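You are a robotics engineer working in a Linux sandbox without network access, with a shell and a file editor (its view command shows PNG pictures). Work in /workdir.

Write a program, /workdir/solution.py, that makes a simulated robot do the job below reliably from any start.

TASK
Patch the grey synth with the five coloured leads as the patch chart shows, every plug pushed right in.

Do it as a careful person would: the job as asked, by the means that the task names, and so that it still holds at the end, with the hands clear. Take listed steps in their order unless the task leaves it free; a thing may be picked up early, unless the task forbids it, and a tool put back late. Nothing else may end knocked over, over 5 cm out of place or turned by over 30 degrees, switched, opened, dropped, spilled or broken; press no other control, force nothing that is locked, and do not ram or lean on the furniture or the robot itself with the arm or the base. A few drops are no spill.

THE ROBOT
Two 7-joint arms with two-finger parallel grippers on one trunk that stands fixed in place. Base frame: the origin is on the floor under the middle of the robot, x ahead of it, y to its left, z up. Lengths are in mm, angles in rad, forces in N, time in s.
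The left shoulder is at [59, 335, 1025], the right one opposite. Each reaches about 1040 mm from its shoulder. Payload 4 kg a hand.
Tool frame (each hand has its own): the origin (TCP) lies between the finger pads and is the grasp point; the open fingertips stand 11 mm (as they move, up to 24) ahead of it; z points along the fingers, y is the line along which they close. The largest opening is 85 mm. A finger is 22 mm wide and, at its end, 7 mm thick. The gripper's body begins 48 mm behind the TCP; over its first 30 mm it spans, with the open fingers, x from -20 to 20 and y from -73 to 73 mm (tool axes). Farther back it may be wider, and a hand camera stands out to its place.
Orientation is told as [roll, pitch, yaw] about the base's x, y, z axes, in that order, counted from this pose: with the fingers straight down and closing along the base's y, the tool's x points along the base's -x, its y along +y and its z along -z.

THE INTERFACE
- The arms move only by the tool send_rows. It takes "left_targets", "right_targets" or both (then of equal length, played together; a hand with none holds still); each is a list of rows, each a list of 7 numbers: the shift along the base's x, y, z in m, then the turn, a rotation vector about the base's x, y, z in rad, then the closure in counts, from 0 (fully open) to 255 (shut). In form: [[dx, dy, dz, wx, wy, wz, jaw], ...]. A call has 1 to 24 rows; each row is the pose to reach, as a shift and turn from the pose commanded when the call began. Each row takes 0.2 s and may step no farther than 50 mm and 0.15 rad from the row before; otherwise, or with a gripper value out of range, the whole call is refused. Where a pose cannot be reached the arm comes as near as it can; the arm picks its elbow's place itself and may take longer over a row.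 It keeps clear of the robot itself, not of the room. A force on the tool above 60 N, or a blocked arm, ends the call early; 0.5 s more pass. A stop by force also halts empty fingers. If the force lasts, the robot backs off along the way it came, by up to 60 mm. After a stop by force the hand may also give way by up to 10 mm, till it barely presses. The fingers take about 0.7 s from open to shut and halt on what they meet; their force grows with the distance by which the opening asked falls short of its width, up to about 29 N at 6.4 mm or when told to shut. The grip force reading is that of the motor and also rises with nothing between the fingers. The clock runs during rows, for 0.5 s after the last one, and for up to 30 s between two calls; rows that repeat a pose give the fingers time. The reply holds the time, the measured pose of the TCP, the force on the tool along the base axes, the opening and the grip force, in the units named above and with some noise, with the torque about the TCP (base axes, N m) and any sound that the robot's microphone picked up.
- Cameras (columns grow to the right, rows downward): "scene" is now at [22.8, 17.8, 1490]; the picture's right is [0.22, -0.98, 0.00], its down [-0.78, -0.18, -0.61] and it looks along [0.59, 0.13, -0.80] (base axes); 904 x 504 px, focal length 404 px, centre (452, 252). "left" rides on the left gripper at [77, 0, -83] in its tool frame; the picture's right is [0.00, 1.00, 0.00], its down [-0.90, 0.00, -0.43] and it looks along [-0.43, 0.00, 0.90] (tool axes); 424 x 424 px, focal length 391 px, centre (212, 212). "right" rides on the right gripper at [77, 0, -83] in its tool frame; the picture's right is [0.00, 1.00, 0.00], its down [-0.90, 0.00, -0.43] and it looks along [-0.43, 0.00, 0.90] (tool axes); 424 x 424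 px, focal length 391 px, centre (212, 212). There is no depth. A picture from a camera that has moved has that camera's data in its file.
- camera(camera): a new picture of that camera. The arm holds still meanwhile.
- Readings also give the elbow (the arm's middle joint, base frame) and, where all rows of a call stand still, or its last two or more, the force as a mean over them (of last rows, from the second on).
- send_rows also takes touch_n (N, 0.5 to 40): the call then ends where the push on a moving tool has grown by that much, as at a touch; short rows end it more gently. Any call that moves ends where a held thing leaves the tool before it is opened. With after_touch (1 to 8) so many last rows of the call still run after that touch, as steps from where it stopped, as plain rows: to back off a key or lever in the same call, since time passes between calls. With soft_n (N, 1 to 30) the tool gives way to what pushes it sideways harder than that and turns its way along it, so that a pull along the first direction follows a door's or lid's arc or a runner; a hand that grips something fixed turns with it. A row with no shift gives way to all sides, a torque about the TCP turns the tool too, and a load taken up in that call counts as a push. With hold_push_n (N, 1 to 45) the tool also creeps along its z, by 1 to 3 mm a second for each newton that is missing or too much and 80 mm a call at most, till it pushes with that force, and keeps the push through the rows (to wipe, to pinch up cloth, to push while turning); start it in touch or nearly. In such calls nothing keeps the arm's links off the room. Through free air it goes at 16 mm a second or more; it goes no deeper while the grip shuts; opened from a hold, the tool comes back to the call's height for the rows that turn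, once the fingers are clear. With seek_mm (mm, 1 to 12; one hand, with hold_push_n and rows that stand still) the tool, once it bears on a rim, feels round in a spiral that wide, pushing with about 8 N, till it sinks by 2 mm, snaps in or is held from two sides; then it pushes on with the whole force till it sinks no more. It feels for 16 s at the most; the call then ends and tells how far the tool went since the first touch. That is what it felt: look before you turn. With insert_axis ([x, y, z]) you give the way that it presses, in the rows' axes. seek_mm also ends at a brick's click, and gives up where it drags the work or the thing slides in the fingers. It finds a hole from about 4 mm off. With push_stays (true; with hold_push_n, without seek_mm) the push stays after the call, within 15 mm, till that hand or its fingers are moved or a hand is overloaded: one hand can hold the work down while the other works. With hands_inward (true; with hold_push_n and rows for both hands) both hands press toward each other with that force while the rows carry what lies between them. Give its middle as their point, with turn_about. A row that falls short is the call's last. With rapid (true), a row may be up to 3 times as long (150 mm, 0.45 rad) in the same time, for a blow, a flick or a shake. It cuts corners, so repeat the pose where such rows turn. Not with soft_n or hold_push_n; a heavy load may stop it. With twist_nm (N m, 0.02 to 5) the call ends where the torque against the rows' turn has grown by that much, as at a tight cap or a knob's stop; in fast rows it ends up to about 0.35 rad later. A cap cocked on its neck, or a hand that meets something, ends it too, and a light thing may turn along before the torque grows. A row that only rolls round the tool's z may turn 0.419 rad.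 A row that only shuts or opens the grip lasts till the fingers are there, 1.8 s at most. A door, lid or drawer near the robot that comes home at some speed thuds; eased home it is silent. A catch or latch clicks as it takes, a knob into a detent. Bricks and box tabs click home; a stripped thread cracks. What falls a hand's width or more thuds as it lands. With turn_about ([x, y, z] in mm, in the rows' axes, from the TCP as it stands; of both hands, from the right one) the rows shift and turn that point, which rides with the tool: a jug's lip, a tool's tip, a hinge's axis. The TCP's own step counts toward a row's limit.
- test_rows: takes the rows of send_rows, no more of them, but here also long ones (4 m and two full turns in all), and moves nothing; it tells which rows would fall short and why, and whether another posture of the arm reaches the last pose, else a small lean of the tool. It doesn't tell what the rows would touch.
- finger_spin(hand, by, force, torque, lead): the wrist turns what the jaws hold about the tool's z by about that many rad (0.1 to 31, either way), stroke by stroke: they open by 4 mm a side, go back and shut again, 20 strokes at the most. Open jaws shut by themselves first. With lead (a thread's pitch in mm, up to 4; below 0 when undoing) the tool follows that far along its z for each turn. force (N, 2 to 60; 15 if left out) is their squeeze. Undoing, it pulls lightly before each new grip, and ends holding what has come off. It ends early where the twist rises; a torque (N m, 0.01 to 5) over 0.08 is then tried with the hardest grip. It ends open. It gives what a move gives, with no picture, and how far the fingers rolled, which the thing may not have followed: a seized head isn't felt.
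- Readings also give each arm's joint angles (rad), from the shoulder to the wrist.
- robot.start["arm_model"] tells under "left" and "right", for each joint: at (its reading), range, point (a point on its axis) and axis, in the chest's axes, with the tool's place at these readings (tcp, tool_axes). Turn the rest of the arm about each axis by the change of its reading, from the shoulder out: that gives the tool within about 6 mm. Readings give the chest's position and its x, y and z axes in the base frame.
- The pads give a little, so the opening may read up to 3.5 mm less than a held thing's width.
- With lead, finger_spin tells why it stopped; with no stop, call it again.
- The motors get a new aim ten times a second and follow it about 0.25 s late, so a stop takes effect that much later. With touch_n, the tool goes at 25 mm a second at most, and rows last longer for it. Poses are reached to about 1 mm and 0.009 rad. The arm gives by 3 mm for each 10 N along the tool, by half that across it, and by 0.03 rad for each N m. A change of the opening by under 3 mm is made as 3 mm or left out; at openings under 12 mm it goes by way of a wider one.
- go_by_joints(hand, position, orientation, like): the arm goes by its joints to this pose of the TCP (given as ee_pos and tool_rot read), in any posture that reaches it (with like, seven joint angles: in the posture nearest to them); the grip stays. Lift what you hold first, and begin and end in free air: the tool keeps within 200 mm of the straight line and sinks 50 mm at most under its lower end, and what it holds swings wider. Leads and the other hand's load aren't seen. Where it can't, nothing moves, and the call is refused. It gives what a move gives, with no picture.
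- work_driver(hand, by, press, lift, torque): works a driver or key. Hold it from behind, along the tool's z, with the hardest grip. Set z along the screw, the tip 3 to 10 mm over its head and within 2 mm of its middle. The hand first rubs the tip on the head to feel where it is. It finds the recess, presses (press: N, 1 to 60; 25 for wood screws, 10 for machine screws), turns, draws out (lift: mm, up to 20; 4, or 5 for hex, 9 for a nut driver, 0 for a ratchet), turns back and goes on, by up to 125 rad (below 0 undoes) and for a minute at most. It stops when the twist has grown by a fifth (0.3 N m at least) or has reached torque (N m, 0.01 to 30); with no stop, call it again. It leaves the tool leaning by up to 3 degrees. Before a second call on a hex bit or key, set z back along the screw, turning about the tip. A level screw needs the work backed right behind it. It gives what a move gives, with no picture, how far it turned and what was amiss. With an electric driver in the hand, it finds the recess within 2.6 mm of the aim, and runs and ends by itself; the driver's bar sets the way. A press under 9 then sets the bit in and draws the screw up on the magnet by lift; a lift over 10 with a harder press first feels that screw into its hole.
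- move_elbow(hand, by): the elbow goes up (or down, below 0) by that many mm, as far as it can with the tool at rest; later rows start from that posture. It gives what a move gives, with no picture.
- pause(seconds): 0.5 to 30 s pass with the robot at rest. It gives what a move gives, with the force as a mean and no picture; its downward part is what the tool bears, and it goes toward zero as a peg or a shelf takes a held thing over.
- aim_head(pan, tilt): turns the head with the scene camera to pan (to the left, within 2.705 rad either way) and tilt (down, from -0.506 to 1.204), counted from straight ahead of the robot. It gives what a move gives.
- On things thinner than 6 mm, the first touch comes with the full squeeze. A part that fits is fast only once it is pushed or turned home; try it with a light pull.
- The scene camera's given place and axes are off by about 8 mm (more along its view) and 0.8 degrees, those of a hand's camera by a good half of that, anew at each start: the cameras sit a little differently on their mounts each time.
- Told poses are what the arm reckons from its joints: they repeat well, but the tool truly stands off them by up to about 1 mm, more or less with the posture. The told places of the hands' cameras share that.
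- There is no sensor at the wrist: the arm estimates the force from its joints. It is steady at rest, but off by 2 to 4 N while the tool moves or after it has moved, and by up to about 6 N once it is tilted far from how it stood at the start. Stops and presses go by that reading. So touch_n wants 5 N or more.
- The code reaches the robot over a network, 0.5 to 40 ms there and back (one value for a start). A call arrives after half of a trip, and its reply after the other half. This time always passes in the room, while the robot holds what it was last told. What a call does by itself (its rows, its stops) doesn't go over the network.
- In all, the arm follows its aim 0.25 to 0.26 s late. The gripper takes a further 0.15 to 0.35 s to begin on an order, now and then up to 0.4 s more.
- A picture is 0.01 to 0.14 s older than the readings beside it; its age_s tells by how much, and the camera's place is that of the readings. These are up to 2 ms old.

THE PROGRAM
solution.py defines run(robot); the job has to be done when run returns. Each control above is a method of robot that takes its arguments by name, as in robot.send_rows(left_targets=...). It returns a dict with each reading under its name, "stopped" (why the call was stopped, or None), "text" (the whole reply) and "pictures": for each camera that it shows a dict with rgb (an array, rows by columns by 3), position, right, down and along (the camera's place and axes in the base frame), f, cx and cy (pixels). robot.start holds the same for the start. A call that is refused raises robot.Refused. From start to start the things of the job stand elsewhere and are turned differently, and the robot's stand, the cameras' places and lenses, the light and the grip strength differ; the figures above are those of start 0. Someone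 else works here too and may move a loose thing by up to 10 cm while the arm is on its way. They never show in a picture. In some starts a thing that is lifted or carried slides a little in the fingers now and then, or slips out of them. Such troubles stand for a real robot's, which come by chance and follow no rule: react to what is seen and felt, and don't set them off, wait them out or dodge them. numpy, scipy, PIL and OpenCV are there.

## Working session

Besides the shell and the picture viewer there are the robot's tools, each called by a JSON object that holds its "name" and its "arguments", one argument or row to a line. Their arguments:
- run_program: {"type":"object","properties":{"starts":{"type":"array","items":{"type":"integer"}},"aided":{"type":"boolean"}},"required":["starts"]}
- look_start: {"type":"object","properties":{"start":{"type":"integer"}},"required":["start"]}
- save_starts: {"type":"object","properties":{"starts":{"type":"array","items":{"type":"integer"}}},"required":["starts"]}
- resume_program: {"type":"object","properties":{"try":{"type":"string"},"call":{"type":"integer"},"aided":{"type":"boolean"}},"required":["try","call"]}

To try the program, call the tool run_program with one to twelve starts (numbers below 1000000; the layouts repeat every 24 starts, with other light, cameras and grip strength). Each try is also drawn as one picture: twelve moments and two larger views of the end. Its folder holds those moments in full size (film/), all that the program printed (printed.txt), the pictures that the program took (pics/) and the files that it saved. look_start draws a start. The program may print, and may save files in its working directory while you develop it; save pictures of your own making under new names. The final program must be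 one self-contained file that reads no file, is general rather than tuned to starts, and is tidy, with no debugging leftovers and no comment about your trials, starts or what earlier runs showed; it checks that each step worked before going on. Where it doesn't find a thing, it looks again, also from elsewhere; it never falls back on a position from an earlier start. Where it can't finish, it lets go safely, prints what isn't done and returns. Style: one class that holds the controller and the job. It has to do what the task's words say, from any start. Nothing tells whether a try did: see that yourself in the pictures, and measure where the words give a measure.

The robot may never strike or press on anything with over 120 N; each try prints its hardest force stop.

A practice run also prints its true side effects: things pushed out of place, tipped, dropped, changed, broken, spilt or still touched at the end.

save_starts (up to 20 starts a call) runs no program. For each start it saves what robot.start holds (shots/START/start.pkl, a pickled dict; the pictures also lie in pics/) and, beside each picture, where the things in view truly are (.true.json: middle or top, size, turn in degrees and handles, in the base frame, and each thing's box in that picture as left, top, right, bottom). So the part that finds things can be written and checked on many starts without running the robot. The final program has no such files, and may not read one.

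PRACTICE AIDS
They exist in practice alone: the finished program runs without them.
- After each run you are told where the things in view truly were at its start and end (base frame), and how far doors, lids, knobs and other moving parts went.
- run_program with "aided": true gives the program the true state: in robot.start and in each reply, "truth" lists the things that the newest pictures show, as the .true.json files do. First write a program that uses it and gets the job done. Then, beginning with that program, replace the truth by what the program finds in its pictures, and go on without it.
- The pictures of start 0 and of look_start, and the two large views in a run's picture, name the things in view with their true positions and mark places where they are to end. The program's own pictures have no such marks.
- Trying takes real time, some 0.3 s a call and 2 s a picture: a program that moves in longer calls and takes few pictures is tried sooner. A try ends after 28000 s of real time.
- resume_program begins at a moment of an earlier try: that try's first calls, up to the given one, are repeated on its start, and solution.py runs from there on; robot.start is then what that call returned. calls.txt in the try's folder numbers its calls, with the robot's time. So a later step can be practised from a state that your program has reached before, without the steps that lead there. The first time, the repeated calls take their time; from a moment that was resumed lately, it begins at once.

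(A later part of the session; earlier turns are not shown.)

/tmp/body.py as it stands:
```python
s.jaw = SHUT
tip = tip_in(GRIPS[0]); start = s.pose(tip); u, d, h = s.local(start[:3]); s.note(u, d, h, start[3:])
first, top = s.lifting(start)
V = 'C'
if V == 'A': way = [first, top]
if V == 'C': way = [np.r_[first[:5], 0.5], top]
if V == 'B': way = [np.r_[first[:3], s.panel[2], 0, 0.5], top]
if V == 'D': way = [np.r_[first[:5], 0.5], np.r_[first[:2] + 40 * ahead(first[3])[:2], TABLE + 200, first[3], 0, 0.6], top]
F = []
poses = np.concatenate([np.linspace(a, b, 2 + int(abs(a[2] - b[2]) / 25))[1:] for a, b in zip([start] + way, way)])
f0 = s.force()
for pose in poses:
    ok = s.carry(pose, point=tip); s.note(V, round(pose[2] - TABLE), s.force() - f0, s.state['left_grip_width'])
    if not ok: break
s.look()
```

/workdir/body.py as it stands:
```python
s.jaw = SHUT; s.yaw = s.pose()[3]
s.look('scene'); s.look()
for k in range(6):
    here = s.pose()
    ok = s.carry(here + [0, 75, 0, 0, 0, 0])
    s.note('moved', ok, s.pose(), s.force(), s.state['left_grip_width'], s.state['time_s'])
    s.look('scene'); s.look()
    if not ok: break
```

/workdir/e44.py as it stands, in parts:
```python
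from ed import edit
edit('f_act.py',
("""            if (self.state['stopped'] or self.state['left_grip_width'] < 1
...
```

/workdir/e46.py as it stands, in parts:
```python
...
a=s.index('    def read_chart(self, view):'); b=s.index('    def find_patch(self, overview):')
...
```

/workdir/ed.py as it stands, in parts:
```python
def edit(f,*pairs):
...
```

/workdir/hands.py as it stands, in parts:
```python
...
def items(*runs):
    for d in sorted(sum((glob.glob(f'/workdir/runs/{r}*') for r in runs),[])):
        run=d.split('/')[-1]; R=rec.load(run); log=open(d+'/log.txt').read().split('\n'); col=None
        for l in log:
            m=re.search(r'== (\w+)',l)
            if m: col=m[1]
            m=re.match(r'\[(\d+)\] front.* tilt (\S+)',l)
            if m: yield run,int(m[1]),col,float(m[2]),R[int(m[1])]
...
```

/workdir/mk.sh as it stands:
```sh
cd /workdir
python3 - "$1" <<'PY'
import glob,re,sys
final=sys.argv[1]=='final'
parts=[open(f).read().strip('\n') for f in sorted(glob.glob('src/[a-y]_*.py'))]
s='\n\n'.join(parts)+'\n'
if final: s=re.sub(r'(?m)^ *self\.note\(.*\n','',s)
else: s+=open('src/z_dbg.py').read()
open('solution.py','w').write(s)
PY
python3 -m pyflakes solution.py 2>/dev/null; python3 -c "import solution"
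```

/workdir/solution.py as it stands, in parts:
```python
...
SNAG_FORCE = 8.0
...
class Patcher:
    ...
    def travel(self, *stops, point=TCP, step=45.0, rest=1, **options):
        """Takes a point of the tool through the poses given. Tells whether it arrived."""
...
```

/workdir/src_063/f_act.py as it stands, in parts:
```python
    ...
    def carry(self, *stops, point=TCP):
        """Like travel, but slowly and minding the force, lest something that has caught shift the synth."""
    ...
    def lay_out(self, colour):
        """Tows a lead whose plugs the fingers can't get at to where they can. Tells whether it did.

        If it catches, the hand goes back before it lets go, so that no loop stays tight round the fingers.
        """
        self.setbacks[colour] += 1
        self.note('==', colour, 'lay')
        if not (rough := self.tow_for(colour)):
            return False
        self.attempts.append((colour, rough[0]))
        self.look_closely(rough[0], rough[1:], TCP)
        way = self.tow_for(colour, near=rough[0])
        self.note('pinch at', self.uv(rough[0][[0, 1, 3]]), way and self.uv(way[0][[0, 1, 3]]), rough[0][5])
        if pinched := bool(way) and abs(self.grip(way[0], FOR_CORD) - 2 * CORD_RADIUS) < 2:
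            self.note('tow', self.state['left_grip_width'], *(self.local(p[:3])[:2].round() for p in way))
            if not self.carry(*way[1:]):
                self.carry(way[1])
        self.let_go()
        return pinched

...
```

{"name": "run_program", "arguments": {
  "starts": [720015,744000,744001,744002,744003,744004,744005,744006,744007,744008,744009,744010]
}}

```text
start 720015: the program ran to its end; ended at 970 s after 455 calls; force stops 0; side effects: none; picture: runs/063_start720015/film.png
truly, at the start (base frame, mm): green patch lead middle [435.0, 286.0, 733.0]; green plug middle [520.0, 324.0, 736.0], turned -79.0 degrees; green plug middle [529.0, 283.0, 736.0], turned -79.0 degrees; red patch lead middle [545.0, 263.0, 735.0]; red plug middle [638.0, 260.0, 736.0], turned -105.0 degrees; red plug middle [627.0, 219.0, 736.0], turned -105.0 degrees; white patch lead middle [533.0, 182.0, 733.0]; white plug middle [621.0, 151.0, 736.0], turned -122.0 degrees; white plug middle [599.0, 115.0, 736.0], turned -122.0 degrees; yellow patch lead middle [492.0, 60.0, 733.0]; yellow plug middle [585.0, 42.0, 736.0], turned -114.0 degrees; yellow plug middle [568.0, 4.0, 736.0], turned -114.0 degrees; blue patch lead middle [620.0, -36.0, 733.0]; blue plug middle [714.0, -49.0, 736.0], turned -115.0 degrees; blue plug middle [696.0, -87.0, 736.0], turned -115.0 degrees; model head middle [511.0, -256.0, 740.0], turned -60.0 degrees
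truly, at the end (base frame, mm): green patch lead middle [604.0, 107.0, 764.0]; green plug middle [688.0, 142.0, 767.0], turned -85.0 degrees; green plug middle [692.0, 85.0, 802.0], turned -85.0 degrees; red patch lead middle [599.0, 227.0, 789.0]; red plug middle [684.0, 179.0, 767.0], turned -85.0 degrees; red plug middle [677.0, 274.0, 802.0], turned 95.0 degrees; white patch lead middle [610.0, 36.0, 764.0]; white plug middle [695.0, 47.0, 802.0], turned -85.0 degrees; white plug middle [697.0, 28.0, 767.0], turned -85.0 degrees; yellow patch lead middle [601.0, 177.0, 783.0]; yellow plug middle [689.0, 123.0, 802.0], turned 95.0 degrees; yellow plug middle [678.0, 255.0, 767.0], turned -85.0 degrees; blue patch lead middle [602.0, 128.0, 766.0]; blue plug middle [691.0, 104.0, 767.0], turned 95.0 degrees; blue plug middle [686.0, 161.0, 802.0], turned -85.0 degrees; model hip block middle [515.0, -360.0, 742.0], turned -78.0 degrees
A lead has slipped from the fingers.
A lead has slipped from the fingers.

start 744000: the program ran to its end; ended at 878 s after 422 calls; force stops 0; side effects: none; picture: runs/063_start744000/film.png
truly, at the start (base frame, mm): green patch lead middle [605.0, 401.0, 733.0]; green plug middle [698.0, 408.0, 736.0], turned -99.0 degrees; green plug middle [692.0, 366.0, 736.0], turned -99.0 degrees; red patch lead middle [557.0, 261.0, 733.0]; red plug middle [629.0, 322.0, 736.0], turned -63.0 degrees; red plug middle [648.0, 284.0, 736.0], turned -63.0 degrees; white patch lead middle [522.0, 154.0, 733.0]; white plug middle [616.0, 149.0, 736.0], turned -105.0 degrees; white plug middle [605.0, 108.0, 736.0], turned -105.0 degrees; yellow patch lead middle [470.0, 30.0, 733.0]; yellow plug middle [562.0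, 51.0, 736.0], turned -90.0 degrees; yellow plug middle [562.0, 9.0, 736.0], turned -90.0 degrees; blue patch lead middle [518.0, -38.0, 733.0]; blue plug middle [609.0, -63.0, 736.0], turned -119.0 degrees; blue plug middle [588.0, -99.0, 736.0], turned -119.0 degrees; model head middle [511.0, -256.0, 740.0], turned -60.0 degrees
truly, at the end (base frame, mm): green patch lead middle [580.0, 25.0, 783.0]; green plug middle [668.0, 6.0, 802.0], turned 93.0 degrees; green plug middle [665.0, 63.0, 767.0], turned -87.0 degrees; red patch lead middle [577.0, 150.0, 788.0]; red plug middle [663.0, 101.0, 767.0], turned -88.0 degrees; red plug middle [659.0, 195.0, 802.0], turned 93.0 degrees; white patch lead middle [584.0, -49.0, 774.0]; white plug middle [670.0, -51.0, 767.0], turned -87.0 degrees; white plug middle [670.0, -32.0, 802.0], turned 93.0 degrees; yellow patch lead middle [578.0, 111.0, 781.0]; yellow plug middle [666.0, 44.0, 802.0], turned -88.0 degrees; yellow plug middle [660.0, 176.0, 767.0], turned 93.0 degrees; blue patch lead middle [577.0, 48.0, 771.0]; blue plug middle [667.0, 25.0, 767.0], turned 93.0 degrees; blue plug middle [664.0, 82.0, 802.0], turned -87.0 degrees; model hip block middle [515.0, -360.0, 742.0], turned -78.0 degrees

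start 744001: the program ran to its end; ended at 911 s after 432 calls; force stops 0; side effects: none; picture: runs/063_start744001/film.png
truly, at the start (base frame, mm): green patch lead middle [603.0, 371.0, 733.0]; green plug middle [693.0, 398.0, 736.0], turned -85.0 degrees; green plug middle [696.0, 357.0, 736.0], turned -85.0 degrees; red patch lead middle [508.0, 251.0, 733.0]; red plug middle [602.0, 258.0, 736.0], turned -99.0 degrees; red plug middle [595.0, 217.0, 736.0], turned -99.0 degrees; white patch lead middle [515.0, 157.0, 733.0]; white plug middle [605.0, 129.0, 736.0], turned -120.0 degrees; white plug middle [584.0, 93.0, 736.0], turned -120.0 degrees; yellow patch lead middle [488.0, 26.0, 733.0]; yellow plug middle [579.0, 51.0, 736.0], turned -87.0 degrees; yellow plug middle [581.0, 9.0, 736.0], turned -87.0 degrees; blue patch lead middle [483.0, -102.0, 733.0]; blue plug middle [576.0, -87.0, 736.0], turned -94.0 degrees; blue plug middle [573.0, -129.0, 736.0], turned -94.0 degrees; model head middle [511.0, -255.0, 740.0], turned -60.0 degrees
truly, at the end (base frame, mm): green patch lead middle [574.0, 73.0, 782.0]; green plug middle [656.0, 37.0, 802.0], turned 81.0 degrees; green plug middle [665.0, 93.0, 767.0], turned -99.0 degrees; red patch lead middle [597.0, 196.0, 789.0]; red plug middle [672.0, 130.0, 767.0], turned -99.0 degrees; red plug middle [687.0, 224.0, 802.0], turned 81.0 degrees; white patch lead middle [563.0, 2.0, 774.0]; white plug middle [647.0, -20.0, 767.0], turned -99.0 degrees; white plug middle [650.0, -1.0, 802.0], turned 81.0 degrees; yellow patch lead middle [590.0, 148.0, 785.0]; yellow plug middle [662.0, 74.0, 802.0], turned 81.0 degrees; yellow plug middle [684.0, 205.0, 767.0], turned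 -99.0 degrees; blue patch lead middle [576.0, 97.0, 771.0]; blue plug middle [659.0, 55.0, 767.0], turned 81.0 degrees; blue plug middle [669.0, 112.0, 802.0], turned -99.0 degrees; model hip block middle [515.0, -360.0, 742.0], turned -78.0 degrees

start 744002: the program ran to its end; ended at 923 s after 436 calls; force stops 0; side effects: none; picture: runs/063_start744002/film.png
truly, at the start (base frame, mm): green patch lead middle [613.0, 293.0, 733.0]; green plug middle [703.0, 319.0, 736.0], turned -86.0 degrees; green plug middle [706.0, 277.0, 736.0], turned -86.0 degrees; red patch lead middle [463.0, 219.0, 733.0]; red plug middle [557.0, 223.0, 736.0], turned -101.0 degrees; red plug middle [549.0, 181.0, 736.0], turned -101.0 degrees; white patch lead middle [490.0, 142.0, 733.0]; white plug middle [583.0, 137.0, 736.0], turned -106.0 degrees; white plug middle [572.0, 96.0, 736.0], turned -106.0 degrees; yellow patch lead middle [488.0, 61.0, 733.0]; yellow plug middle [581.0, 46.0, 736.0], turned -112.0 degrees; yellow plug middle [565.0, 7.0, 736.0], turned -112.0 degrees; blue patch lead middle [504.0, -106.0, 733.0]; blue plug middle [590.0, -68.0, 736.0], turned -79.0 degrees; blue plug middle [598.0, -109.0, 736.0], turned -79.0 degrees; model head middle [511.0, -256.0, 740.0], turned -60.0 degrees
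truly, at the end (base frame, mm): green patch lead middle [608.0, -1.0, 761.0]; green plug middle [683.0, 49.0, 767.0], turned -76.0 degrees; green plug middle [697.0, -7.0, 802.0], turned -76.0 degrees; red patch lead middle [578.0, 111.0, 765.0]; red plug middle [650.0, 178.0, 802.0], turned -76.0 degrees; red plug middle [674.0, 85.0, 767.0], turned -76.0 degrees; white patch lead middle [623.0, -69.0, 764.0]; white plug middle [706.0, -43.0, 802.0], turned -76.0 degrees; white plug middle [711.0, -62.0, 767.0], turned -76.0 degrees; yellow patch lead middle [592.0, 72.0, 765.0]; yellow plug middle [655.0, 159.0, 767.0], turned -75.0 degrees; yellow plug middle [688.0, 30.0, 802.0], turned -76.0 degrees; blue patch lead middle [601.0, 25.0, 761.0]; blue plug middle [678.0, 67.0, 802.0], turned -76.0 degrees; blue plug middle [692.0, 12.0, 767.0], turned -76.0 degrees; model hip block middle [515.0, -360.0, 742.0], turned -78.0 degrees

start 744003: the program ran to its end; ended at 953 s after 442 calls; force stops 0; side effects: none; picture: runs/063_start744003/film.png
truly, at the start (base frame, mm): green patch lead middle [431.0, 274.0, 733.0]; green plug middle [506.0, 327.0, 736.0], turned -65.0 degrees; green plug middle [524.0, 294.0, 736.0], turned -69.0 degrees; red patch lead middle [457.0, 208.0, 733.0]; red plug middle [548.0, 228.0, 736.0], turned -87.0 degrees; red plug middle [548.0, 186.0, 736.0], turned -93.0 degrees; white patch lead middle [460.0, 137.0, 733.0]; white plug middle [552.0, 156.0, 736.0], turned -91.0 degrees; white plug middle [551.0, 114.0, 736.0], turned -91.0 degrees; yellow patch lead middle [434.0, 46.0, 733.0]; yellow plug middle [525.0, 71.0, 736.0], turned -88.0 degrees; yellow plug middle [527.0, 29.0, 736.0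], turned -88.0 degrees; blue patch lead middle [436.0, -50.0, 733.0]; blue plug middle [524.0, -17.0, 736.0], turned -83.0 degrees; blue plug middle [530.0, -59.0, 736.0], turned -83.0 degrees; model head middle [461.0, -256.0, 740.0], turned -60.0 degrees
truly, at the end (base frame, mm): green patch lead middle [517.0, 81.0, 783.0]; green plug middle [599.0, 44.0, 802.0], turned 81.0 degrees; green plug middle [608.0, 100.0, 767.0], turned -99.0 degrees; red patch lead middle [535.0, 198.0, 769.0]; red plug middle [628.0, 232.0, 802.0], turned -98.0 degrees; red plug middle [614.0, 138.0, 767.0], turned -99.0 degrees; white patch lead middle [506.0, 5.0, 774.0]; white plug middle [590.0, -12.0, 767.0], turned -99.0 degrees; white plug middle [593.0, 6.0, 802.0], turned 81.0 degrees; yellow patch lead middle [531.0, 158.0, 769.0]; yellow plug middle [625.0, 213.0, 767.0], turned -99.0 degrees; yellow plug middle [605.0, 82.0, 802.0], turned -99.0 degrees; blue patch lead middle [520.0, 103.0, 764.0]; blue plug middle [602.0, 63.0, 767.0], turned 81.0 degrees; blue plug middle [611.0, 119.0, 802.0], turned -99.0 degrees; model hip block middle [465.0, -360.0, 742.0], turned -78.0 degrees

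start 744004: the program ran to its end; ended at 917 s after 427 calls; force stops 0; side effects: none; picture: runs/063_start744004/film.png
truly, at the start (base frame, mm): green patch lead middle [448.0, 282.0, 733.0]; green plug middle [538.0, 310.0, 736.0], turned -85.0 degrees; green plug middle [541.0, 269.0, 736.0], turned -85.0 degrees; red patch lead middle [410.0, 223.0, 733.0]; red plug middle [504.0, 231.0, 736.0], turned -98.0 degrees; red plug middle [498.0, 189.0, 736.0], turned -98.0 degrees; white patch lead middle [412.0, 152.0, 733.0]; white plug middle [505.0, 150.0, 736.0], turned -104.0 degrees; white plug middle [495.0, 109.0, 736.0], turned -104.0 degrees; yellow patch lead middle [570.0, -114.0, 733.0]; yellow plug middle [653.0, -67.0, 736.0], turned -74.0 degrees; yellow plug middle [664.0, -108.0, 736.0], turned -74.0 degrees; blue patch lead middle [454.0, -96.0, 733.0]; blue plug middle [545.0, -72.0, 736.0], turned -89.0 degrees; blue plug middle [546.0, -114.0, 736.0], turned -89.0 degrees; lamp arm middle [558.0, -238.0, 759.0], turned -100.0 degrees
truly, at the end (base frame, mm): green patch lead middle [572.0, 98.0, 765.0]; green plug middle [661.0, 122.0, 767.0], turned -94.0 degrees; green plug middle [657.0, 65.0, 802.0], turned -94.0 degrees; red patch lead middle [583.0, 218.0, 789.0]; red plug middle [663.0, 160.0, 767.0], turned -94.0 degrees; red plug middle [670.0, 254.0, 802.0], turned 86.0 degrees; white patch lead middle [568.0, 29.0, 764.0]; white plug middle [654.0, 27.0, 802.0], turned -94.0 degrees; white plug middle [653.0, 8.0, 767.0], turned -94.0 degrees; yellow patch lead middle [580.0, 179.0, 780.0]; yellow plug middle [660.0, 103.0, 802.0], turned -94.0 degrees; yellow plug middle [669.0, 235.0, 767.0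], turned 86.0 degrees; blue patch lead middle [574.0, 124.0, 764.0]; blue plug middle [662.0, 141.0, 802.0], turned -94.0 degrees; blue plug middle [658.0, 84.0, 767.0], turned -94.0 degrees; model hip block middle [465.0, -360.0, 742.0], turned -78.0 degrees

start 744005: the program ran to its end; ended at 874 s after 407 calls; force stops 0; side effects: none; picture: runs/063_start744005/film.png
truly, at the start (base frame, mm): green patch lead middle [474.0, 345.0, 733.0]; green plug middle [567.0, 352.0, 736.0], turned -98.0 degrees; green plug middle [561.0, 311.0, 736.0], turned -98.0 degrees; red patch lead middle [533.0, 205.0, 733.0]; red plug middle [624.0, 228.0, 736.0], turned -86.0 degrees; red plug middle [626.0, 191.0, 736.0], turned -90.0 degrees; white patch lead middle [515.0, 143.0, 733.0]; white plug middle [608.0, 129.0, 736.0], turned -108.0 degrees; white plug middle [593.0, 92.0, 736.0], turned -112.0 degrees; yellow patch lead middle [501.0, 26.0, 733.0]; yellow plug middle [594.0, 40.0, 736.0], turned -94.0 degrees; yellow plug middle [591.0, -2.0, 736.0], turned -94.0 degrees; blue patch lead middle [583.0, -127.0, 733.0]; blue plug middle [672.0, -96.0, 736.0], turned -84.0 degrees; blue plug middle [676.0, -138.0, 736.0], turned -84.0 degrees; model head middle [511.0, -256.0, 740.0], turned -60.0 degrees
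truly, at the end (base frame, mm): green patch lead middle [612.0, 123.0, 772.0]; green plug middle [695.0, 80.0, 802.0], turned -100.0 degrees; green plug middle [705.0, 136.0, 767.0], turned 80.0 degrees; red patch lead middle [635.0, 234.0, 765.0]; red plug middle [728.0, 267.0, 802.0], turned -100.0 degrees; red plug middle [712.0, 173.0, 767.0], turned -100.0 degrees; white patch lead middle [603.0, 47.0, 765.0]; white plug middle [685.0, 24.0, 767.0], turned -100.0 degrees; white plug middle [689.0, 42.0, 802.0], turned -100.0 degrees; yellow patch lead middle [631.0, 189.0, 766.0]; yellow plug middle [725.0, 248.0, 767.0], turned -100.0 degrees; yellow plug middle [702.0, 117.0, 802.0], turned -100.0 degrees; blue patch lead middle [622.0, 151.0, 780.0]; blue plug middle [698.0, 98.0, 767.0], turned -100.0 degrees; blue plug middle [708.0, 154.0, 802.0], turned 80.0 degrees; model hip block middle [515.0, -360.0, 742.0], turned -78.0 degrees

start 744006: the program ran to its end; ended at 924 s after 429 calls; force stops 0; side effects: none; picture: runs/063_start744006/film.png
truly, at the start (base frame, mm): green patch lead middle [517.0, 470.0, 733.0]; green plug middle [606.0, 439.0, 736.0], turned -122.0 degrees; green plug middle [583.0, 403.0, 736.0], turned -122.0 degrees; red patch lead middle [460.0, 318.0, 733.0]; red plug middle [553.0, 306.0, 736.0], turned -111.0 degrees; red plug middle [538.0, 266.0, 736.0], turned -111.0 degrees; white patch lead middle [462.0, 134.0, 733.0]; white plug middle [545.0, 176.0, 736.0], turned -76.0 degrees; white plug middle [556.0, 135.0, 736.0], turned -76.0 degrees; yellow patch lead middle [440.0, 48.0, 733.0]; yellow plug middle [527.0, 86.0, 736.0], turned -79.0 degrees; yellow plug middle [534.0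, 45.0, 736.0], turned -79.0 degrees; blue patch lead middle [556.0, -84.0, 733.0]; blue plug middle [649.0, -71.0, 736.0], turned -95.0 degrees; blue plug middle [645.0, -112.0, 736.0], turned -95.0 degrees; model head middle [461.0, -206.0, 740.0], turned -60.0 degrees
truly, at the end (base frame, mm): green patch lead middle [516.0, 92.0, 783.0]; green plug middle [600.0, 62.0, 802.0], turned 86.0 degrees; green plug middle [604.0, 119.0, 767.0], turned -94.0 degrees; red patch lead middle [522.0, 209.0, 780.0]; red plug middle [614.0, 252.0, 802.0], turned -94.0 degrees; red plug middle [607.0, 157.0, 767.0], turned -94.0 degrees; white patch lead middle [511.0, 18.0, 773.0]; white plug middle [596.0, 5.0, 767.0], turned -94.0 degrees; white plug middle [598.0, 24.0, 802.0], turned 86.0 degrees; yellow patch lead middle [523.0, 167.0, 776.0]; yellow plug middle [603.0, 100.0, 802.0], turned 86.0 degrees; yellow plug middle [613.0, 233.0, 767.0], turned -94.0 degrees; blue patch lead middle [517.0, 115.0, 764.0]; blue plug middle [602.0, 81.0, 767.0], turned 86.0 degrees; blue plug middle [606.0, 138.0, 802.0], turned -94.0 degrees; model hip block middle [465.0, -310.0, 742.0], turned -78.0 degrees

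start 744007: the program ran to its end; ended at 955 s after 448 calls; force stops 0; side effects: none; picture: runs/063_start744007/film.png
truly, at the start (base frame, mm): green patch lead middle [603.0, 352.0, 733.0]; green plug middle [690.0, 387.0, 736.0], turned -81.0 degrees; green plug middle [697.0, 345.0, 736.0], turned -81.0 degrees; red patch lead middle [501.0, 248.0, 733.0]; red plug middle [595.0, 249.0, 736.0], turned -103.0 degrees; red plug middle [586.0, 208.0, 736.0], turned -102.0 degrees; white patch lead middle [502.0, 133.0, 733.0]; white plug middle [595.0, 126.0, 736.0], turned -107.0 degrees; white plug middle [583.0, 86.0, 736.0], turned -107.0 degrees; yellow patch lead middle [454.0, 39.0, 733.0]; yellow plug middle [548.0, 43.0, 736.0], turned -100.0 degrees; yellow plug middle [541.0, 2.0, 736.0], turned -100.0 degrees; blue patch lead middle [595.0, -146.0, 733.0]; blue plug middle [666.0, -85.0, 736.0], turned -62.0 degrees; blue plug middle [685.0, -122.0, 736.0], turned -62.0 degrees; model head middle [511.0, -256.0, 740.0], turned -60.0 degrees
truly, at the end (base frame, mm): green patch lead middle [560.0, 96.0, 764.0]; green plug middle [647.0, 124.0, 767.0], turned -91.0 degrees; green plug middle [646.0, 67.0, 802.0], turned -91.0 degrees; red patch lead middle [565.0, 217.0, 789.0]; red plug middle [648.0, 162.0, 767.0], turned -91.0 degrees; red plug middle [650.0, 257.0, 802.0], turned 89.0 degrees; white patch lead middle [559.0, 27.0, 764.0]; white plug middle [645.0, 29.0, 802.0], turned -91.0 degrees; white plug middle [645.0, 10.0, 767.0], turned -91.0 degrees; yellow patch lead middle [564.0, 168.0, 784.0]; yellow plug middle [647.0, 105.0, 802.0], turned 89.0 degrees; yellow plug middle [649.0, 238.0, 767.0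], turned -91.0 degrees; blue patch lead middle [560.0, 123.0, 764.0]; blue plug middle [648.0, 143.0, 802.0], turned -91.0 degrees; blue plug middle [647.0, 86.0, 767.0], turned -91.0 degrees; model hip block middle [515.0, -360.0, 742.0], turned -78.0 degrees

start 744008: the program ran to its end; ended at 945 s after 445 calls; force stops 0; side effects: none; picture: runs/063_start744008/film.png
truly, at the start (base frame, mm): green patch lead middle [596.0, 414.0, 733.0]; green plug middle [687.0, 392.0, 736.0], turned -116.0 degrees; green plug middle [668.0, 354.0, 736.0], turned -116.0 degrees; red patch lead middle [494.0, 269.0, 733.0]; red plug middle [585.0, 295.0, 736.0], turned -87.0 degrees; red plug middle [585.0, 253.0, 736.0], turned -84.0 degrees; white patch lead middle [461.0, 182.0, 733.0]; white plug middle [551.0, 188.0, 736.0], turned -95.0 degrees; white plug middle [553.0, 174.0, 736.0], turned -87.0 degrees; yellow patch lead middle [509.0, 97.0, 736.0]; yellow plug middle [593.0, 111.0, 737.0], turned 108.0 degrees; yellow plug middle [602.0, 85.0, 736.0], turned 77.0 degrees; blue patch lead middle [517.0, 23.0, 733.0]; blue plug middle [616.0, 3.0, 736.0], turned -110.0 degrees; blue plug middle [586.0, -27.0, 736.0], turned -106.0 degrees; model head middle [511.0, -206.0, 740.0], turned -60.0 degrees
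truly, at the end (base frame, mm): green patch lead middle [596.0, 135.0, 764.0]; green plug middle [687.0, 145.0, 767.0], turned -103.0 degrees; green plug middle [674.0, 90.0, 802.0], turned -103.0 degrees; red patch lead middle [627.0, 252.0, 791.0]; red plug middle [696.0, 182.0, 767.0], turned -103.0 degrees; red plug middle [717.0, 275.0, 802.0], turned 77.0 degrees; white patch lead middle [580.0, 68.0, 766.0]; white plug middle [666.0, 52.0, 802.0], turned -103.0 degrees; white plug middle [662.0, 34.0, 767.0], turned -103.0 degrees; yellow patch lead middle [615.0, 209.0, 774.0]; yellow plug middle [683.0, 127.0, 802.0], turned 77.0 degrees; yellow plug middle [713.0, 256.0, 767.0], turned 77.0 degrees; blue patch lead middle [599.0, 154.0, 767.0]; blue plug middle [679.0, 108.0, 767.0], turned 77.0 degrees; blue plug middle [691.0, 164.0, 802.0], turned -103.0 degrees; model hip block middle [515.0, -310.0, 742.0], turned -78.0 degrees

start 744009: the program ran to its end; ended at 957 s after 439 calls; force stops 0; side effects: none; picture: runs/063_start744009/film.png
truly, at the start (base frame, mm): green patch lead middle [464.0, 278.0, 733.0]; green plug middle [545.0, 324.0, 736.0], turned -73.0 degrees; green plug middle [557.0, 284.0, 736.0], turned -73.0 degrees; red patch lead middle [458.0, 194.0, 734.0]; red plug middle [541.0, 240.0, 736.0], turned -74.0 degrees; red plug middle [551.0, 200.0, 736.0], turned -75.0 degrees; white patch lead middle [472.0, 137.0, 734.0]; white plug middle [566.0, 132.0, 736.0], turned -102.0 degrees; white plug middle [553.0, 92.0, 736.0], turned -104.0 degrees; yellow patch lead middle [475.0, 41.0, 733.0]; yellow plug middle [569.0, 42.0, 736.0], turned -102.0 degrees; yellow plug middle [560.0, 1.0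, 736.0], turned -102.0 degrees; blue patch lead middle [474.0, -95.0, 733.0]; blue plug middle [567.0, -81.0, 736.0], turned -95.0 degrees; blue plug middle [563.0, -123.0, 736.0], turned -95.0 degrees; model head middle [511.0, -255.0, 740.0], turned -60.0 degrees
truly, at the end (base frame, mm): green patch lead middle [577.0, 71.0, 766.0]; green plug middle [668.0, 85.0, 767.0], turned -100.0 degrees; green plug middle [658.0, 29.0, 802.0], turned -100.0 degrees; red patch lead middle [603.0, 190.0, 789.0]; red plug middle [675.0, 122.0, 767.0], turned -101.0 degrees; red plug middle [692.0, 216.0, 802.0], turned 80.0 degrees; white patch lead middle [564.0, -4.0, 775.0]; white plug middle [648.0, -27.0, 767.0], turned -101.0 degrees; white plug middle [651.0, -8.0, 802.0], turned 79.0 degrees; yellow patch lead middle [594.0, 142.0, 785.0]; yellow plug middle [665.0, 66.0, 802.0], turned 79.0 degrees; yellow plug middle [689.0, 197.0, 767.0], turned -100.0 degrees; blue patch lead middle [579.0, 91.0, 770.0]; blue plug middle [661.0, 48.0, 767.0], turned 79.0 degrees; blue plug middle [672.0, 104.0, 802.0], turned -100.0 degrees; model hip block middle [515.0, -360.0, 742.0], turned -78.0 degrees

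start 744010: the program ran to its end; ended at 887 s after 423 calls; force stops 0; side effects: none; picture: runs/063_start744010/film.png
truly, at the start (base frame, mm): green patch lead middle [577.0, 432.0, 733.0]; green plug middle [644.0, 498.0, 736.0], turned -58.0 degrees; green plug middle [666.0, 462.0, 736.0], turned -58.0 degrees; red patch lead middle [422.0, 302.0, 733.0]; red plug middle [512.0, 329.0, 736.0], turned -86.0 degrees; red plug middle [515.0, 287.0, 736.0], turned -86.0 degrees; white patch lead middle [452.0, 242.0, 733.0]; white plug middle [546.0, 247.0, 736.0], turned -99.0 degrees; white plug middle [539.0, 206.0, 736.0], turned -99.0 degrees; yellow patch lead middle [426.0, 108.0, 733.0]; yellow plug middle [512.0, 145.0, 736.0], turned -80.0 degrees; yellow plug middle [520.0, 104.0, 736.0], turned -80.0 degrees; blue patch lead middle [557.0, -6.0, 733.0]; blue plug middle [651.0, -13.0, 736.0], turned -108.0 degrees; blue plug middle [638.0, -53.0, 736.0], turned -108.0 degrees; model head middle [461.0, -156.0, 740.0], turned -60.0 degrees
truly, at the end (base frame, mm): green patch lead middle [584.0, 105.0, 782.0]; green plug middle [673.0, 111.0, 802.0], turned 110.0 degrees; green plug middle [654.0, 165.0, 767.0], turned -70.0 degrees; red patch lead middle [545.0, 223.0, 791.0]; red plug middle [641.0, 201.0, 767.0], turned -71.0 degrees; red plug middle [610.0, 291.0, 802.0], turned 109.0 degrees; white patch lead middle [608.0, 36.0, 776.0]; white plug middle [692.0, 58.0, 767.0], turned -70.0 degrees; white plug middle [686.0, 76.0, 802.0], turned 110.0 degrees; yellow patch lead middle [557.0, 186.0, 781.0]; yellow plug middle [660.0, 147.0, 802.0], turned -71.0 degrees; yellow plug middle [616.0, 273.0,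 767.0], turned 110.0 degrees; blue patch lead middle [573.0, 133.0, 765.0]; blue plug middle [648.0, 183.0, 802.0], turned -71.0 degrees; blue plug middle [667.0, 129.0, 767.0], turned -70.0 degrees; model hip block middle [465.0, -260.0, 742.0], turned -78.0 degrees
```

```bash
cd /workdir && ls runs/063_start720015 && cat runs/063_start720015/printed.txt && wc -l runs/063_start720015/calls.txt && head -c 1500 runs/063_start720015/calls.txt; cat mkres.py
```

```text
calls.txt
film
film.png
pics
printed.txt
solution.py
A lead has slipped from the fingers.
A lead has slipped from the fingers.
455 runs/063_start720015/calls.txt
1 4.0 s send_rows
2 5.3 s go_by_joints
3 15.4 s go_by_joints
4 19.3 s go_by_joints
5 20.9 s send_rows
6 21.9 s aim_head
7 21.9 s camera
8 29.6 s go_by_joints
9 31.2 s send_rows
10 31.2 s camera
11 38.2 s go_by_joints
12 39.9 s send_rows
13 39.9 s camera
14 41.4 s send_rows
15 47.4 s go_by_joints
16 49.1 s send_rows
17 49.1 s camera
18 50.6 s send_rows
19 54.9 s go_by_joints
20 56.6 s send_rows
21 56.6 s camera
22 58.2 s send_rows
23 60.5 s go_by_joints
24 62.4 s send_rows
25 62.4 s camera
26 65.5 s send_rows
27 67.6 s send_rows
28 67.6 s camera
29 71.2 s send_rows
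30 71.2 s camera
31 73.6 s send_rows
32 73.6 s camera
33 77.4 s go_by_joints
34 78.9 s send_rows
35 79.0 s camera
36 83.6 s send_rows
37 83.6 s camera
38 85.7 s send_rows
39 88.0 s send_rows
40 89.7 s send_rows
41 91.2 s send_rows
42 92.2 s send_rows
43 95.9 s send_rows
44 107.2 s send_rows
45 108.3 s send_rows
46 109.8 s send_rows
47 112.7 s send_rows
48 118.5 s send_rows
49 125.5 s send_rows
50 125.5 s camera
51 127.9 s send_rows
52 130.0 s send_rows
53 131.5 s send_rows
54 133.4 s send_rows
55 134.9 s send_rows
56 138.8 s send_rows
57 140.2 s send_rows
58 144.1 s send_rows
59 145.4 s send_rows
60 149.3 s send_rows
61 150.4 s send_rows
62 152.2 s send_rows
63 153.1 s send_rows
64 154.6 s send_rows
65 156.9 s send_rows
66 156.9 s camera
67 159.3 s send_rows
68 159.3 s camera
69 161.7 s send_rows
70 161.7 s camera
71 166.0 s send_rows
72 166.0 s camera
73 167.9 s send_rows
74 170.4 s send_rows
75 171.3 s send_rows
7# usage: mkres.py RUN_startN call body.py  -> solution.py = debug build + experiment
import sys,pickle,subprocess,re
run,call,body=sys.argv[1],int(sys.argv[2]),open(sys.argv[3]).read()
subprocess.run('sh mk.sh',shell=True)
R=[r for r in pickle.load(open(f'runs/{run}/rec.pkl','rb')) if r['n']<=call][-1]
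s=int(re.findall(r'start(\d+)',run)[0])%24
M=pickle.load(open(f'shots/{s}/start.pkl','rb'))['arm_model']
open('solution.py','a').write(f'''

class _Exp(_Dbg):
    def patch_all(s):
        s.robot.start = dict(s.robot.start, arm_model={dict(left=M['left'])!r})
        s.panel, s.mount, s.filled, s.wall, s.edge = np.array({list(map(float,R['panel']))}), np.array({list(map(float,R['mount']))}), {dict(R['filled'])!r}, {float(R['wall'])}, {float(R['edge'])}
        s.patch = {{'red':(0,9),'yellow':(4,7),'green':(5,10),'blue':(3,11),'white':(6,13)}}; s.chart = 0
'''+''.join('        '+l+'\n' for l in body.splitlines())+'''
    def run(s): s.patch_all()
_Dbg = _Exp
''')
```

View /workdir/runs/063_start720015/film.png

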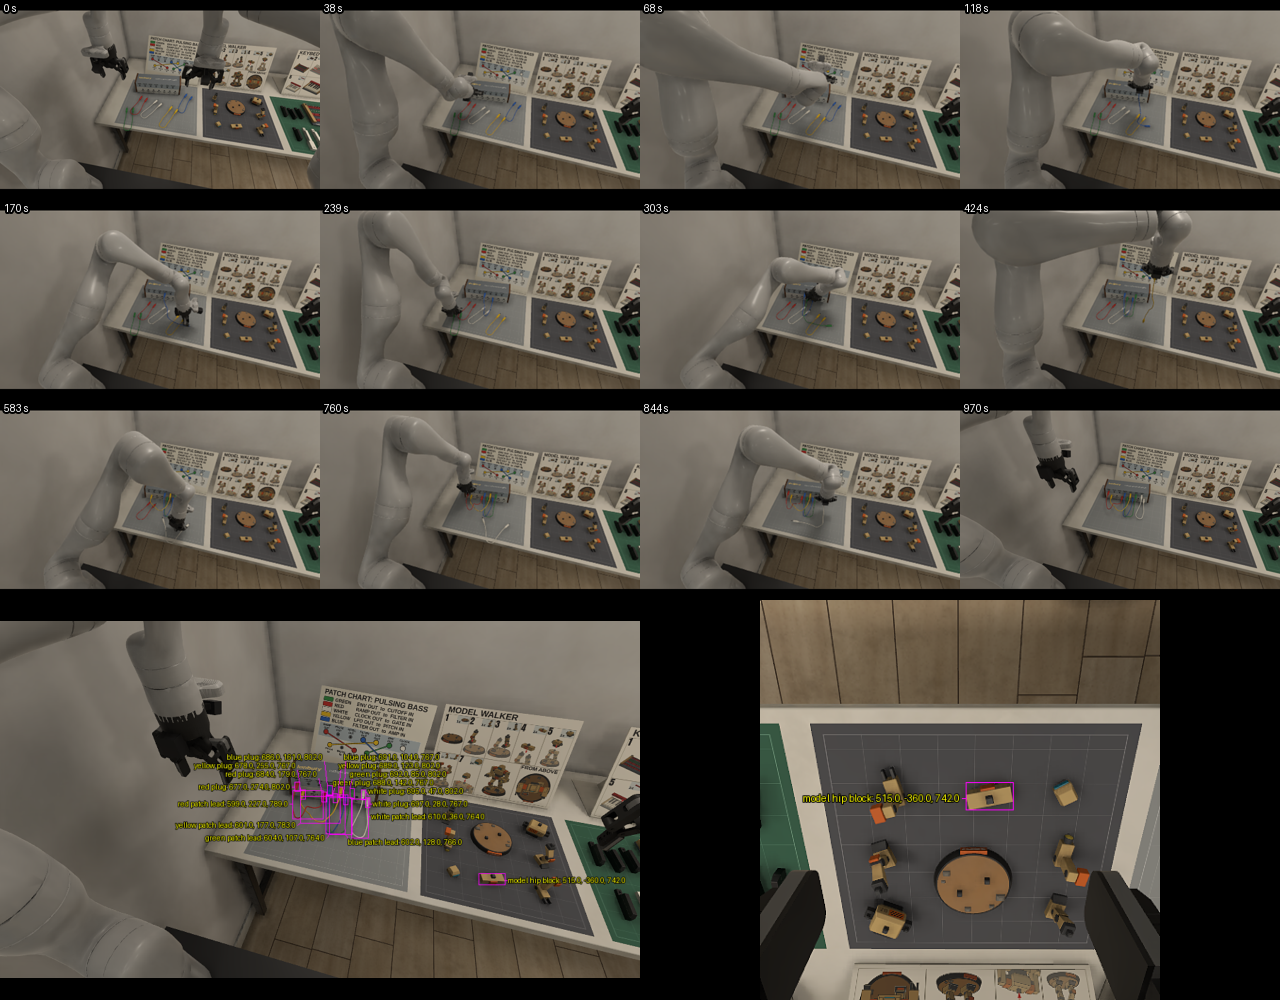

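```bash
cd /workdir && sh mk.sh && cat un.sh seg.sh
```

```text
# usage: un.sh RUN : the unusual events of a batch
for d in runs/$1_*; do echo "## $d probes $(grep -c ' probe ' $d/log.txt)"; grep -E "\] +elbow .* -> [0-9]|ROCK CUT|REFUSED|NOT ARR|stalled|stopped|leant|again|Trace|unsettled|heard|no jacks|lay$|\] end" $d/log.txt | cut -c1-150; done
# usage: seg.sh RUN_startN from to
awk -v a=$2 -v b=$3 '{ if (match($0,/\[[0-9]+\]/)) n=substr($0,RSTART+1,RLENGTH-2)+0; if (n>=a && n<=b) print }' runs/$1/log.txt | grep -v -E "plan cost|posture|took" | cut -c1-${4:-210}
```

{"name": "run_program", "arguments": {
  "starts": [720015]
}}

```text
start 720015: the program ran to its end; ended at 927 s after 428 calls; force stops 0; side effects: none; picture: runs/064_start720015/film.png
truly, at the start (base frame, mm): green patch lead middle [435.0, 286.0, 733.0]; green plug middle [520.0, 324.0, 736.0], turned -79.0 degrees; green plug middle [529.0, 283.0, 736.0], turned -79.0 degrees; red patch lead middle [545.0, 263.0, 735.0]; red plug middle [638.0, 260.0, 736.0], turned -105.0 degrees; red plug middle [627.0, 219.0, 736.0], turned -105.0 degrees; white patch lead middle [533.0, 182.0, 733.0]; white plug middle [621.0, 151.0, 736.0], turned -122.0 degrees; white plug middle [599.0, 115.0, 736.0], turned -122.0 degrees; yellow patch lead middle [492.0, 60.0, 733.0]; yellow plug middle [585.0, 42.0, 736.0], turned -114.0 degrees; yellow plug middle [568.0, 4.0, 736.0], turned -114.0 degrees; blue patch lead middle [620.0, -36.0, 733.0]; blue plug middle [714.0, -49.0, 736.0], turned -115.0 degrees; blue plug middle [696.0, -87.0, 736.0], turned -115.0 degrees; model head middle [511.0, -256.0, 740.0], turned -60.0 degrees
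truly, at the end (base frame, mm): green patch lead middle [605.0, 107.0, 761.0]; green plug middle [687.0, 142.0, 767.0], turned -85.0 degrees; green plug middle [692.0, 85.0, 802.0], turned -85.0 degrees; red patch lead middle [593.0, 218.0, 773.0]; red plug middle [677.0, 274.0, 802.0], turned -85.0 degrees; red plug middle [684.0, 179.0, 767.0], turned -86.0 degrees; white patch lead middle [610.0, 37.0, 764.0]; white plug middle [695.0, 47.0, 802.0], turned -86.0 degrees; white plug middle [697.0, 28.0, 767.0], turned -85.0 degrees; yellow patch lead middle [598.0, 181.0, 774.0]; yellow plug middle [678.0, 255.0, 767.0], turned -85.0 degrees; yellow plug middle [689.0, 123.0, 802.0], turned -86.0 degrees; blue patch lead middle [602.0, 126.0, 765.0]; blue plug middle [691.0, 104.0, 767.0], turned 95.0 degrees; blue plug middle [686.0, 160.0, 802.0], turned -85.0 degrees; model hip block middle [515.0, -360.0, 742.0], turned -78.0 degrees
filled 10 time 927.1 attempts 11
```

```bash
cd /workdir && sh un.sh 064; grep -E "==|tow |pinch|shut|chart" runs/064_start720015/log.txt | cut -c1-200; echo; ls runs/063_start720015/pics | grep png | tr '\n' ' '
```

```text
## runs/064_start720015 probes 10
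[253] == white lay
[428] end 927.1 real 1038 elbow -113 10
[24] chart [889.    65.5   -0.14] 1.0
[27] chart [922.    76.5   -0.11] 1.03
[34] == blue 3 (239, 22, -30) room 37 landing [200. 105. 360.]
[43] shut 12.1
[72] == blue 11 (164, 188, -86) room 35 landing None
[81] shut 12.1
[106] == green 10 (-185, 165, 6) room 22 landing [203. 105. 360.]
[116] shut 12.1
[146] == green 5 (189, 179, -78) room 50 landing None
[155] shut 11.5
[179] == yellow 7 (101, 123, -28) room 31 landing [ 90. 105. 360.]
[189] shut 12.1
[220] == yellow 4 (67, 185, -94) room 37 landing None
[228] shut 12.1
[253] == white lay
[255] pinch at (-27, 181, -41) (-14, 164, -35) 0.0
[263] tow 2.8 [-14. 164.] [-14. 164.] [-12. 234.] [147. 275.]
[276] == red 9 (-73, 67, -24) room 15 landing [-222.  105.  360.]
[286] shut 12.1
[316] == red 0 (-188, 181, 96) room 100 landing None
[323] shut 12.1
[347] == white 13 (182, 210, -36) room 100 landing [-71. 105. 360.]
[357] shut 12.1
[387] == white 6 (-43, 185, 95) room 34 landing None
[396] shut 12.1

000_left.png 000_right.png 000_scene.png 010_scene.png 014_left.png 018_left.png 023_left.png 028_left.png 033_left.png 037_left.png 039_left.png 042_left.png 046_left.png 048_left.png 066_left.png 085_left.png 087_left.png 090_left.png 092_left.png 104_left.png 124_left.png 126_left.png 128_left.png 132_left.png 151_left.png 171_left.png 173_left.png 176_left.png 178_left.png 189_left.png 209_left.png 211_left.png 213_left.png 217_left.png 232_left.png 253_left.png 255_left.png 257_left.png 260_left.png 271_left.png 291_left.png 293_left.png 296_left.png 298_left.png 316_left.png 318_left.png 320_left.png 322_left.png 339_left.png 341_left.png 344_left.png 347_left.png 363_left.png 380_left.png 384_left.png 387_left.png 389_left.png 399_left.png 418_left.png 420_left.png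 422_left.png 425_left.png 441_left.png 459_left.png 461_left.png 464_left.png 467_left.png 478_left.png 498_left.png 501_left.png 504_left.png 
```

```bash
cd /workdir && python3 - <<'EOF'
import cv2,numpy as np
ims=[]
for n in (293,298,316,318,320,322):
    im=cv2.imread(f'runs/063_start720015/pics/{n}_left.png'); cv2.putText(im,str(n),(3,16),0,0.6,(0,0,255),2); ims.append(im)
cv2.imwrite('v/slip063.png',np.vstack([np.hstack(ims[:3]),np.hstack(ims[3:])]))
EOF
sed -n 250,285p runs/063_start720015/calls.txt | tr '\n' ';'; sh seg.sh 064_start720015 253 276
```

```text
250 548.1 s camera;251 550.4 s send_rows;252 550.5 s camera;253 552.8 s send_rows;254 552.8 s camera;255 556.7 s send_rows;256 556.8 s camera;257 558.9 s send_rows;258 561.6 s send_rows;259 562.5 s send_rows;260 563.4 s send_rows;261 565.2 s send_rows;262 566.3 s send_rows;263 567.4 s send_rows;264 568.3 s send_rows;265 569.5 s send_rows;266 572.9 s send_rows;267 580.4 s send_rows;268 583.1 s send_rows;269 584.5 s send_rows;270 585.4 s send_rows;271 587.3 s send_rows;272 590.2 s send_rows;273 590.2 s camera;274 592.6 s send_rows;275 592.6 s camera;276 595.0 s send_rows;277 595.0 s camera;278 598.6 s send_rows;279 598.6 s camera;280 601.0 s send_rows;281 603.8 s send_rows;282 604.7 s send_rows;283 605.6 s send_rows;284 607.3 s send_rows;285 608.4 s send_rows;[253] loose R(-111, 52, -25) R(-73, 66, -24) W(29, 104, -36) W(-15, 91, -34)
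[253] == white lay
[255] pinch at (-27, 181, -41) (-14, 164, -35) 0.0
[260] down [ 0.    0.1   0.    0.    0.01 -0.  ] [-1.4 -0.3  3. ]
[263] tow 2.8 [-14. 164.] [-14. 164.] [-12. 234.] [147. 275.]
[276] loose R(-111, 52, -26) R(-73, 67, -24) W(14, 180, 31) W(182, 210, -36)
[276] == red 9 (-73, 67, -24) room 15 landing [-222.  105.  360.]
```

View /workdir/v/slip063.png

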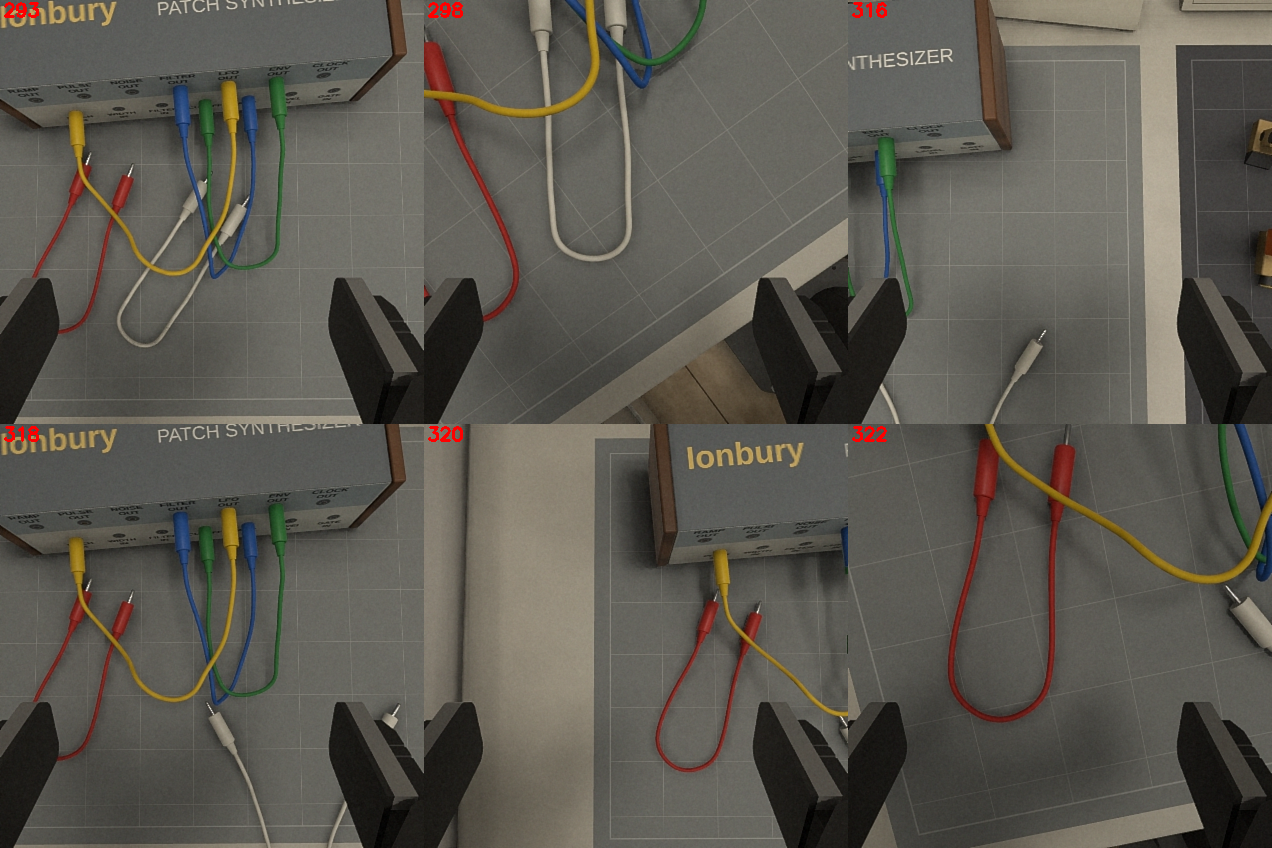

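```bash
cd /workdir && cat > e51.py <<'EOF'
from ed import edit
edit('f_act.py',
("""                self.carry(way[1])
""","""                self.travel(way[1], step=15, rest=2, touch_n=SNAG_FORCE)
"""))
EOF
PYTHONPATH=/workdir python3 e51.py && rm -rf src_065 && cp -r src src_065 && sh mk.sh final && awk 'length>120 {print FILENAME": "FNR": "length}' solution.py; diff final_063.py solution.py; cp solution.py final_065.py; md5sum solution.py
python3 - <<'EOF'
import ast,re,collections
s=open('/workdir/solution.py').read()
t=ast.parse(s)
names=collections.Counter(re.findall(r'[A-Za-z_]\w*',s))
for n in ast.walk(t):
    if isinstance(n,ast.FunctionDef):
        if names[n.name]<2: print('unused function',n.name)
        st={x.id for x in ast.walk(n) if isinstance(x,ast.Name) and isinstance(x.ctx,ast.Store)}|{a.arg for a in n.args.args}
        ld={x.id for x in ast.walk(n) if isinstance(x,ast.Name) and isinstance(x.ctx,ast.Load)}
        u=st-ld-{'_'}
        if u: print(n.name,'unused locals',u)
for n in t.body:
    if isinstance(n,ast.Assign):
        for x in ast.walk(n.targets[0]):
            if isinstance(x,ast.Name) and names[x.id]<2: print('unused const',x.id)
attrs=collections.Counter(re.findall(r'self\.(\w+)',s)); print([a for a,c in attrs.items() if c<2 and not re.search(r'def '+a+r'\(',s)])
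print([l for l in s.splitlines() if 'print(' in l])
EOF
```

```text
1273c1273
<                 self.carry(way[1])
---
>                 self.travel(way[1], step=15, rest=2, touch_n=SNAG_FORCE)
1dbc1be9a160a9593af94b1c49f8dc48  solution.py
unused function __init__
[]
["                print('A lead has slipped from the fingers.' if slipped else 'The hand was held up on its way.')", "            print(f'Stopped: {trouble}.')", "                print(f'Not done: the {colour} lead has a plug that is not right in.')"]
```

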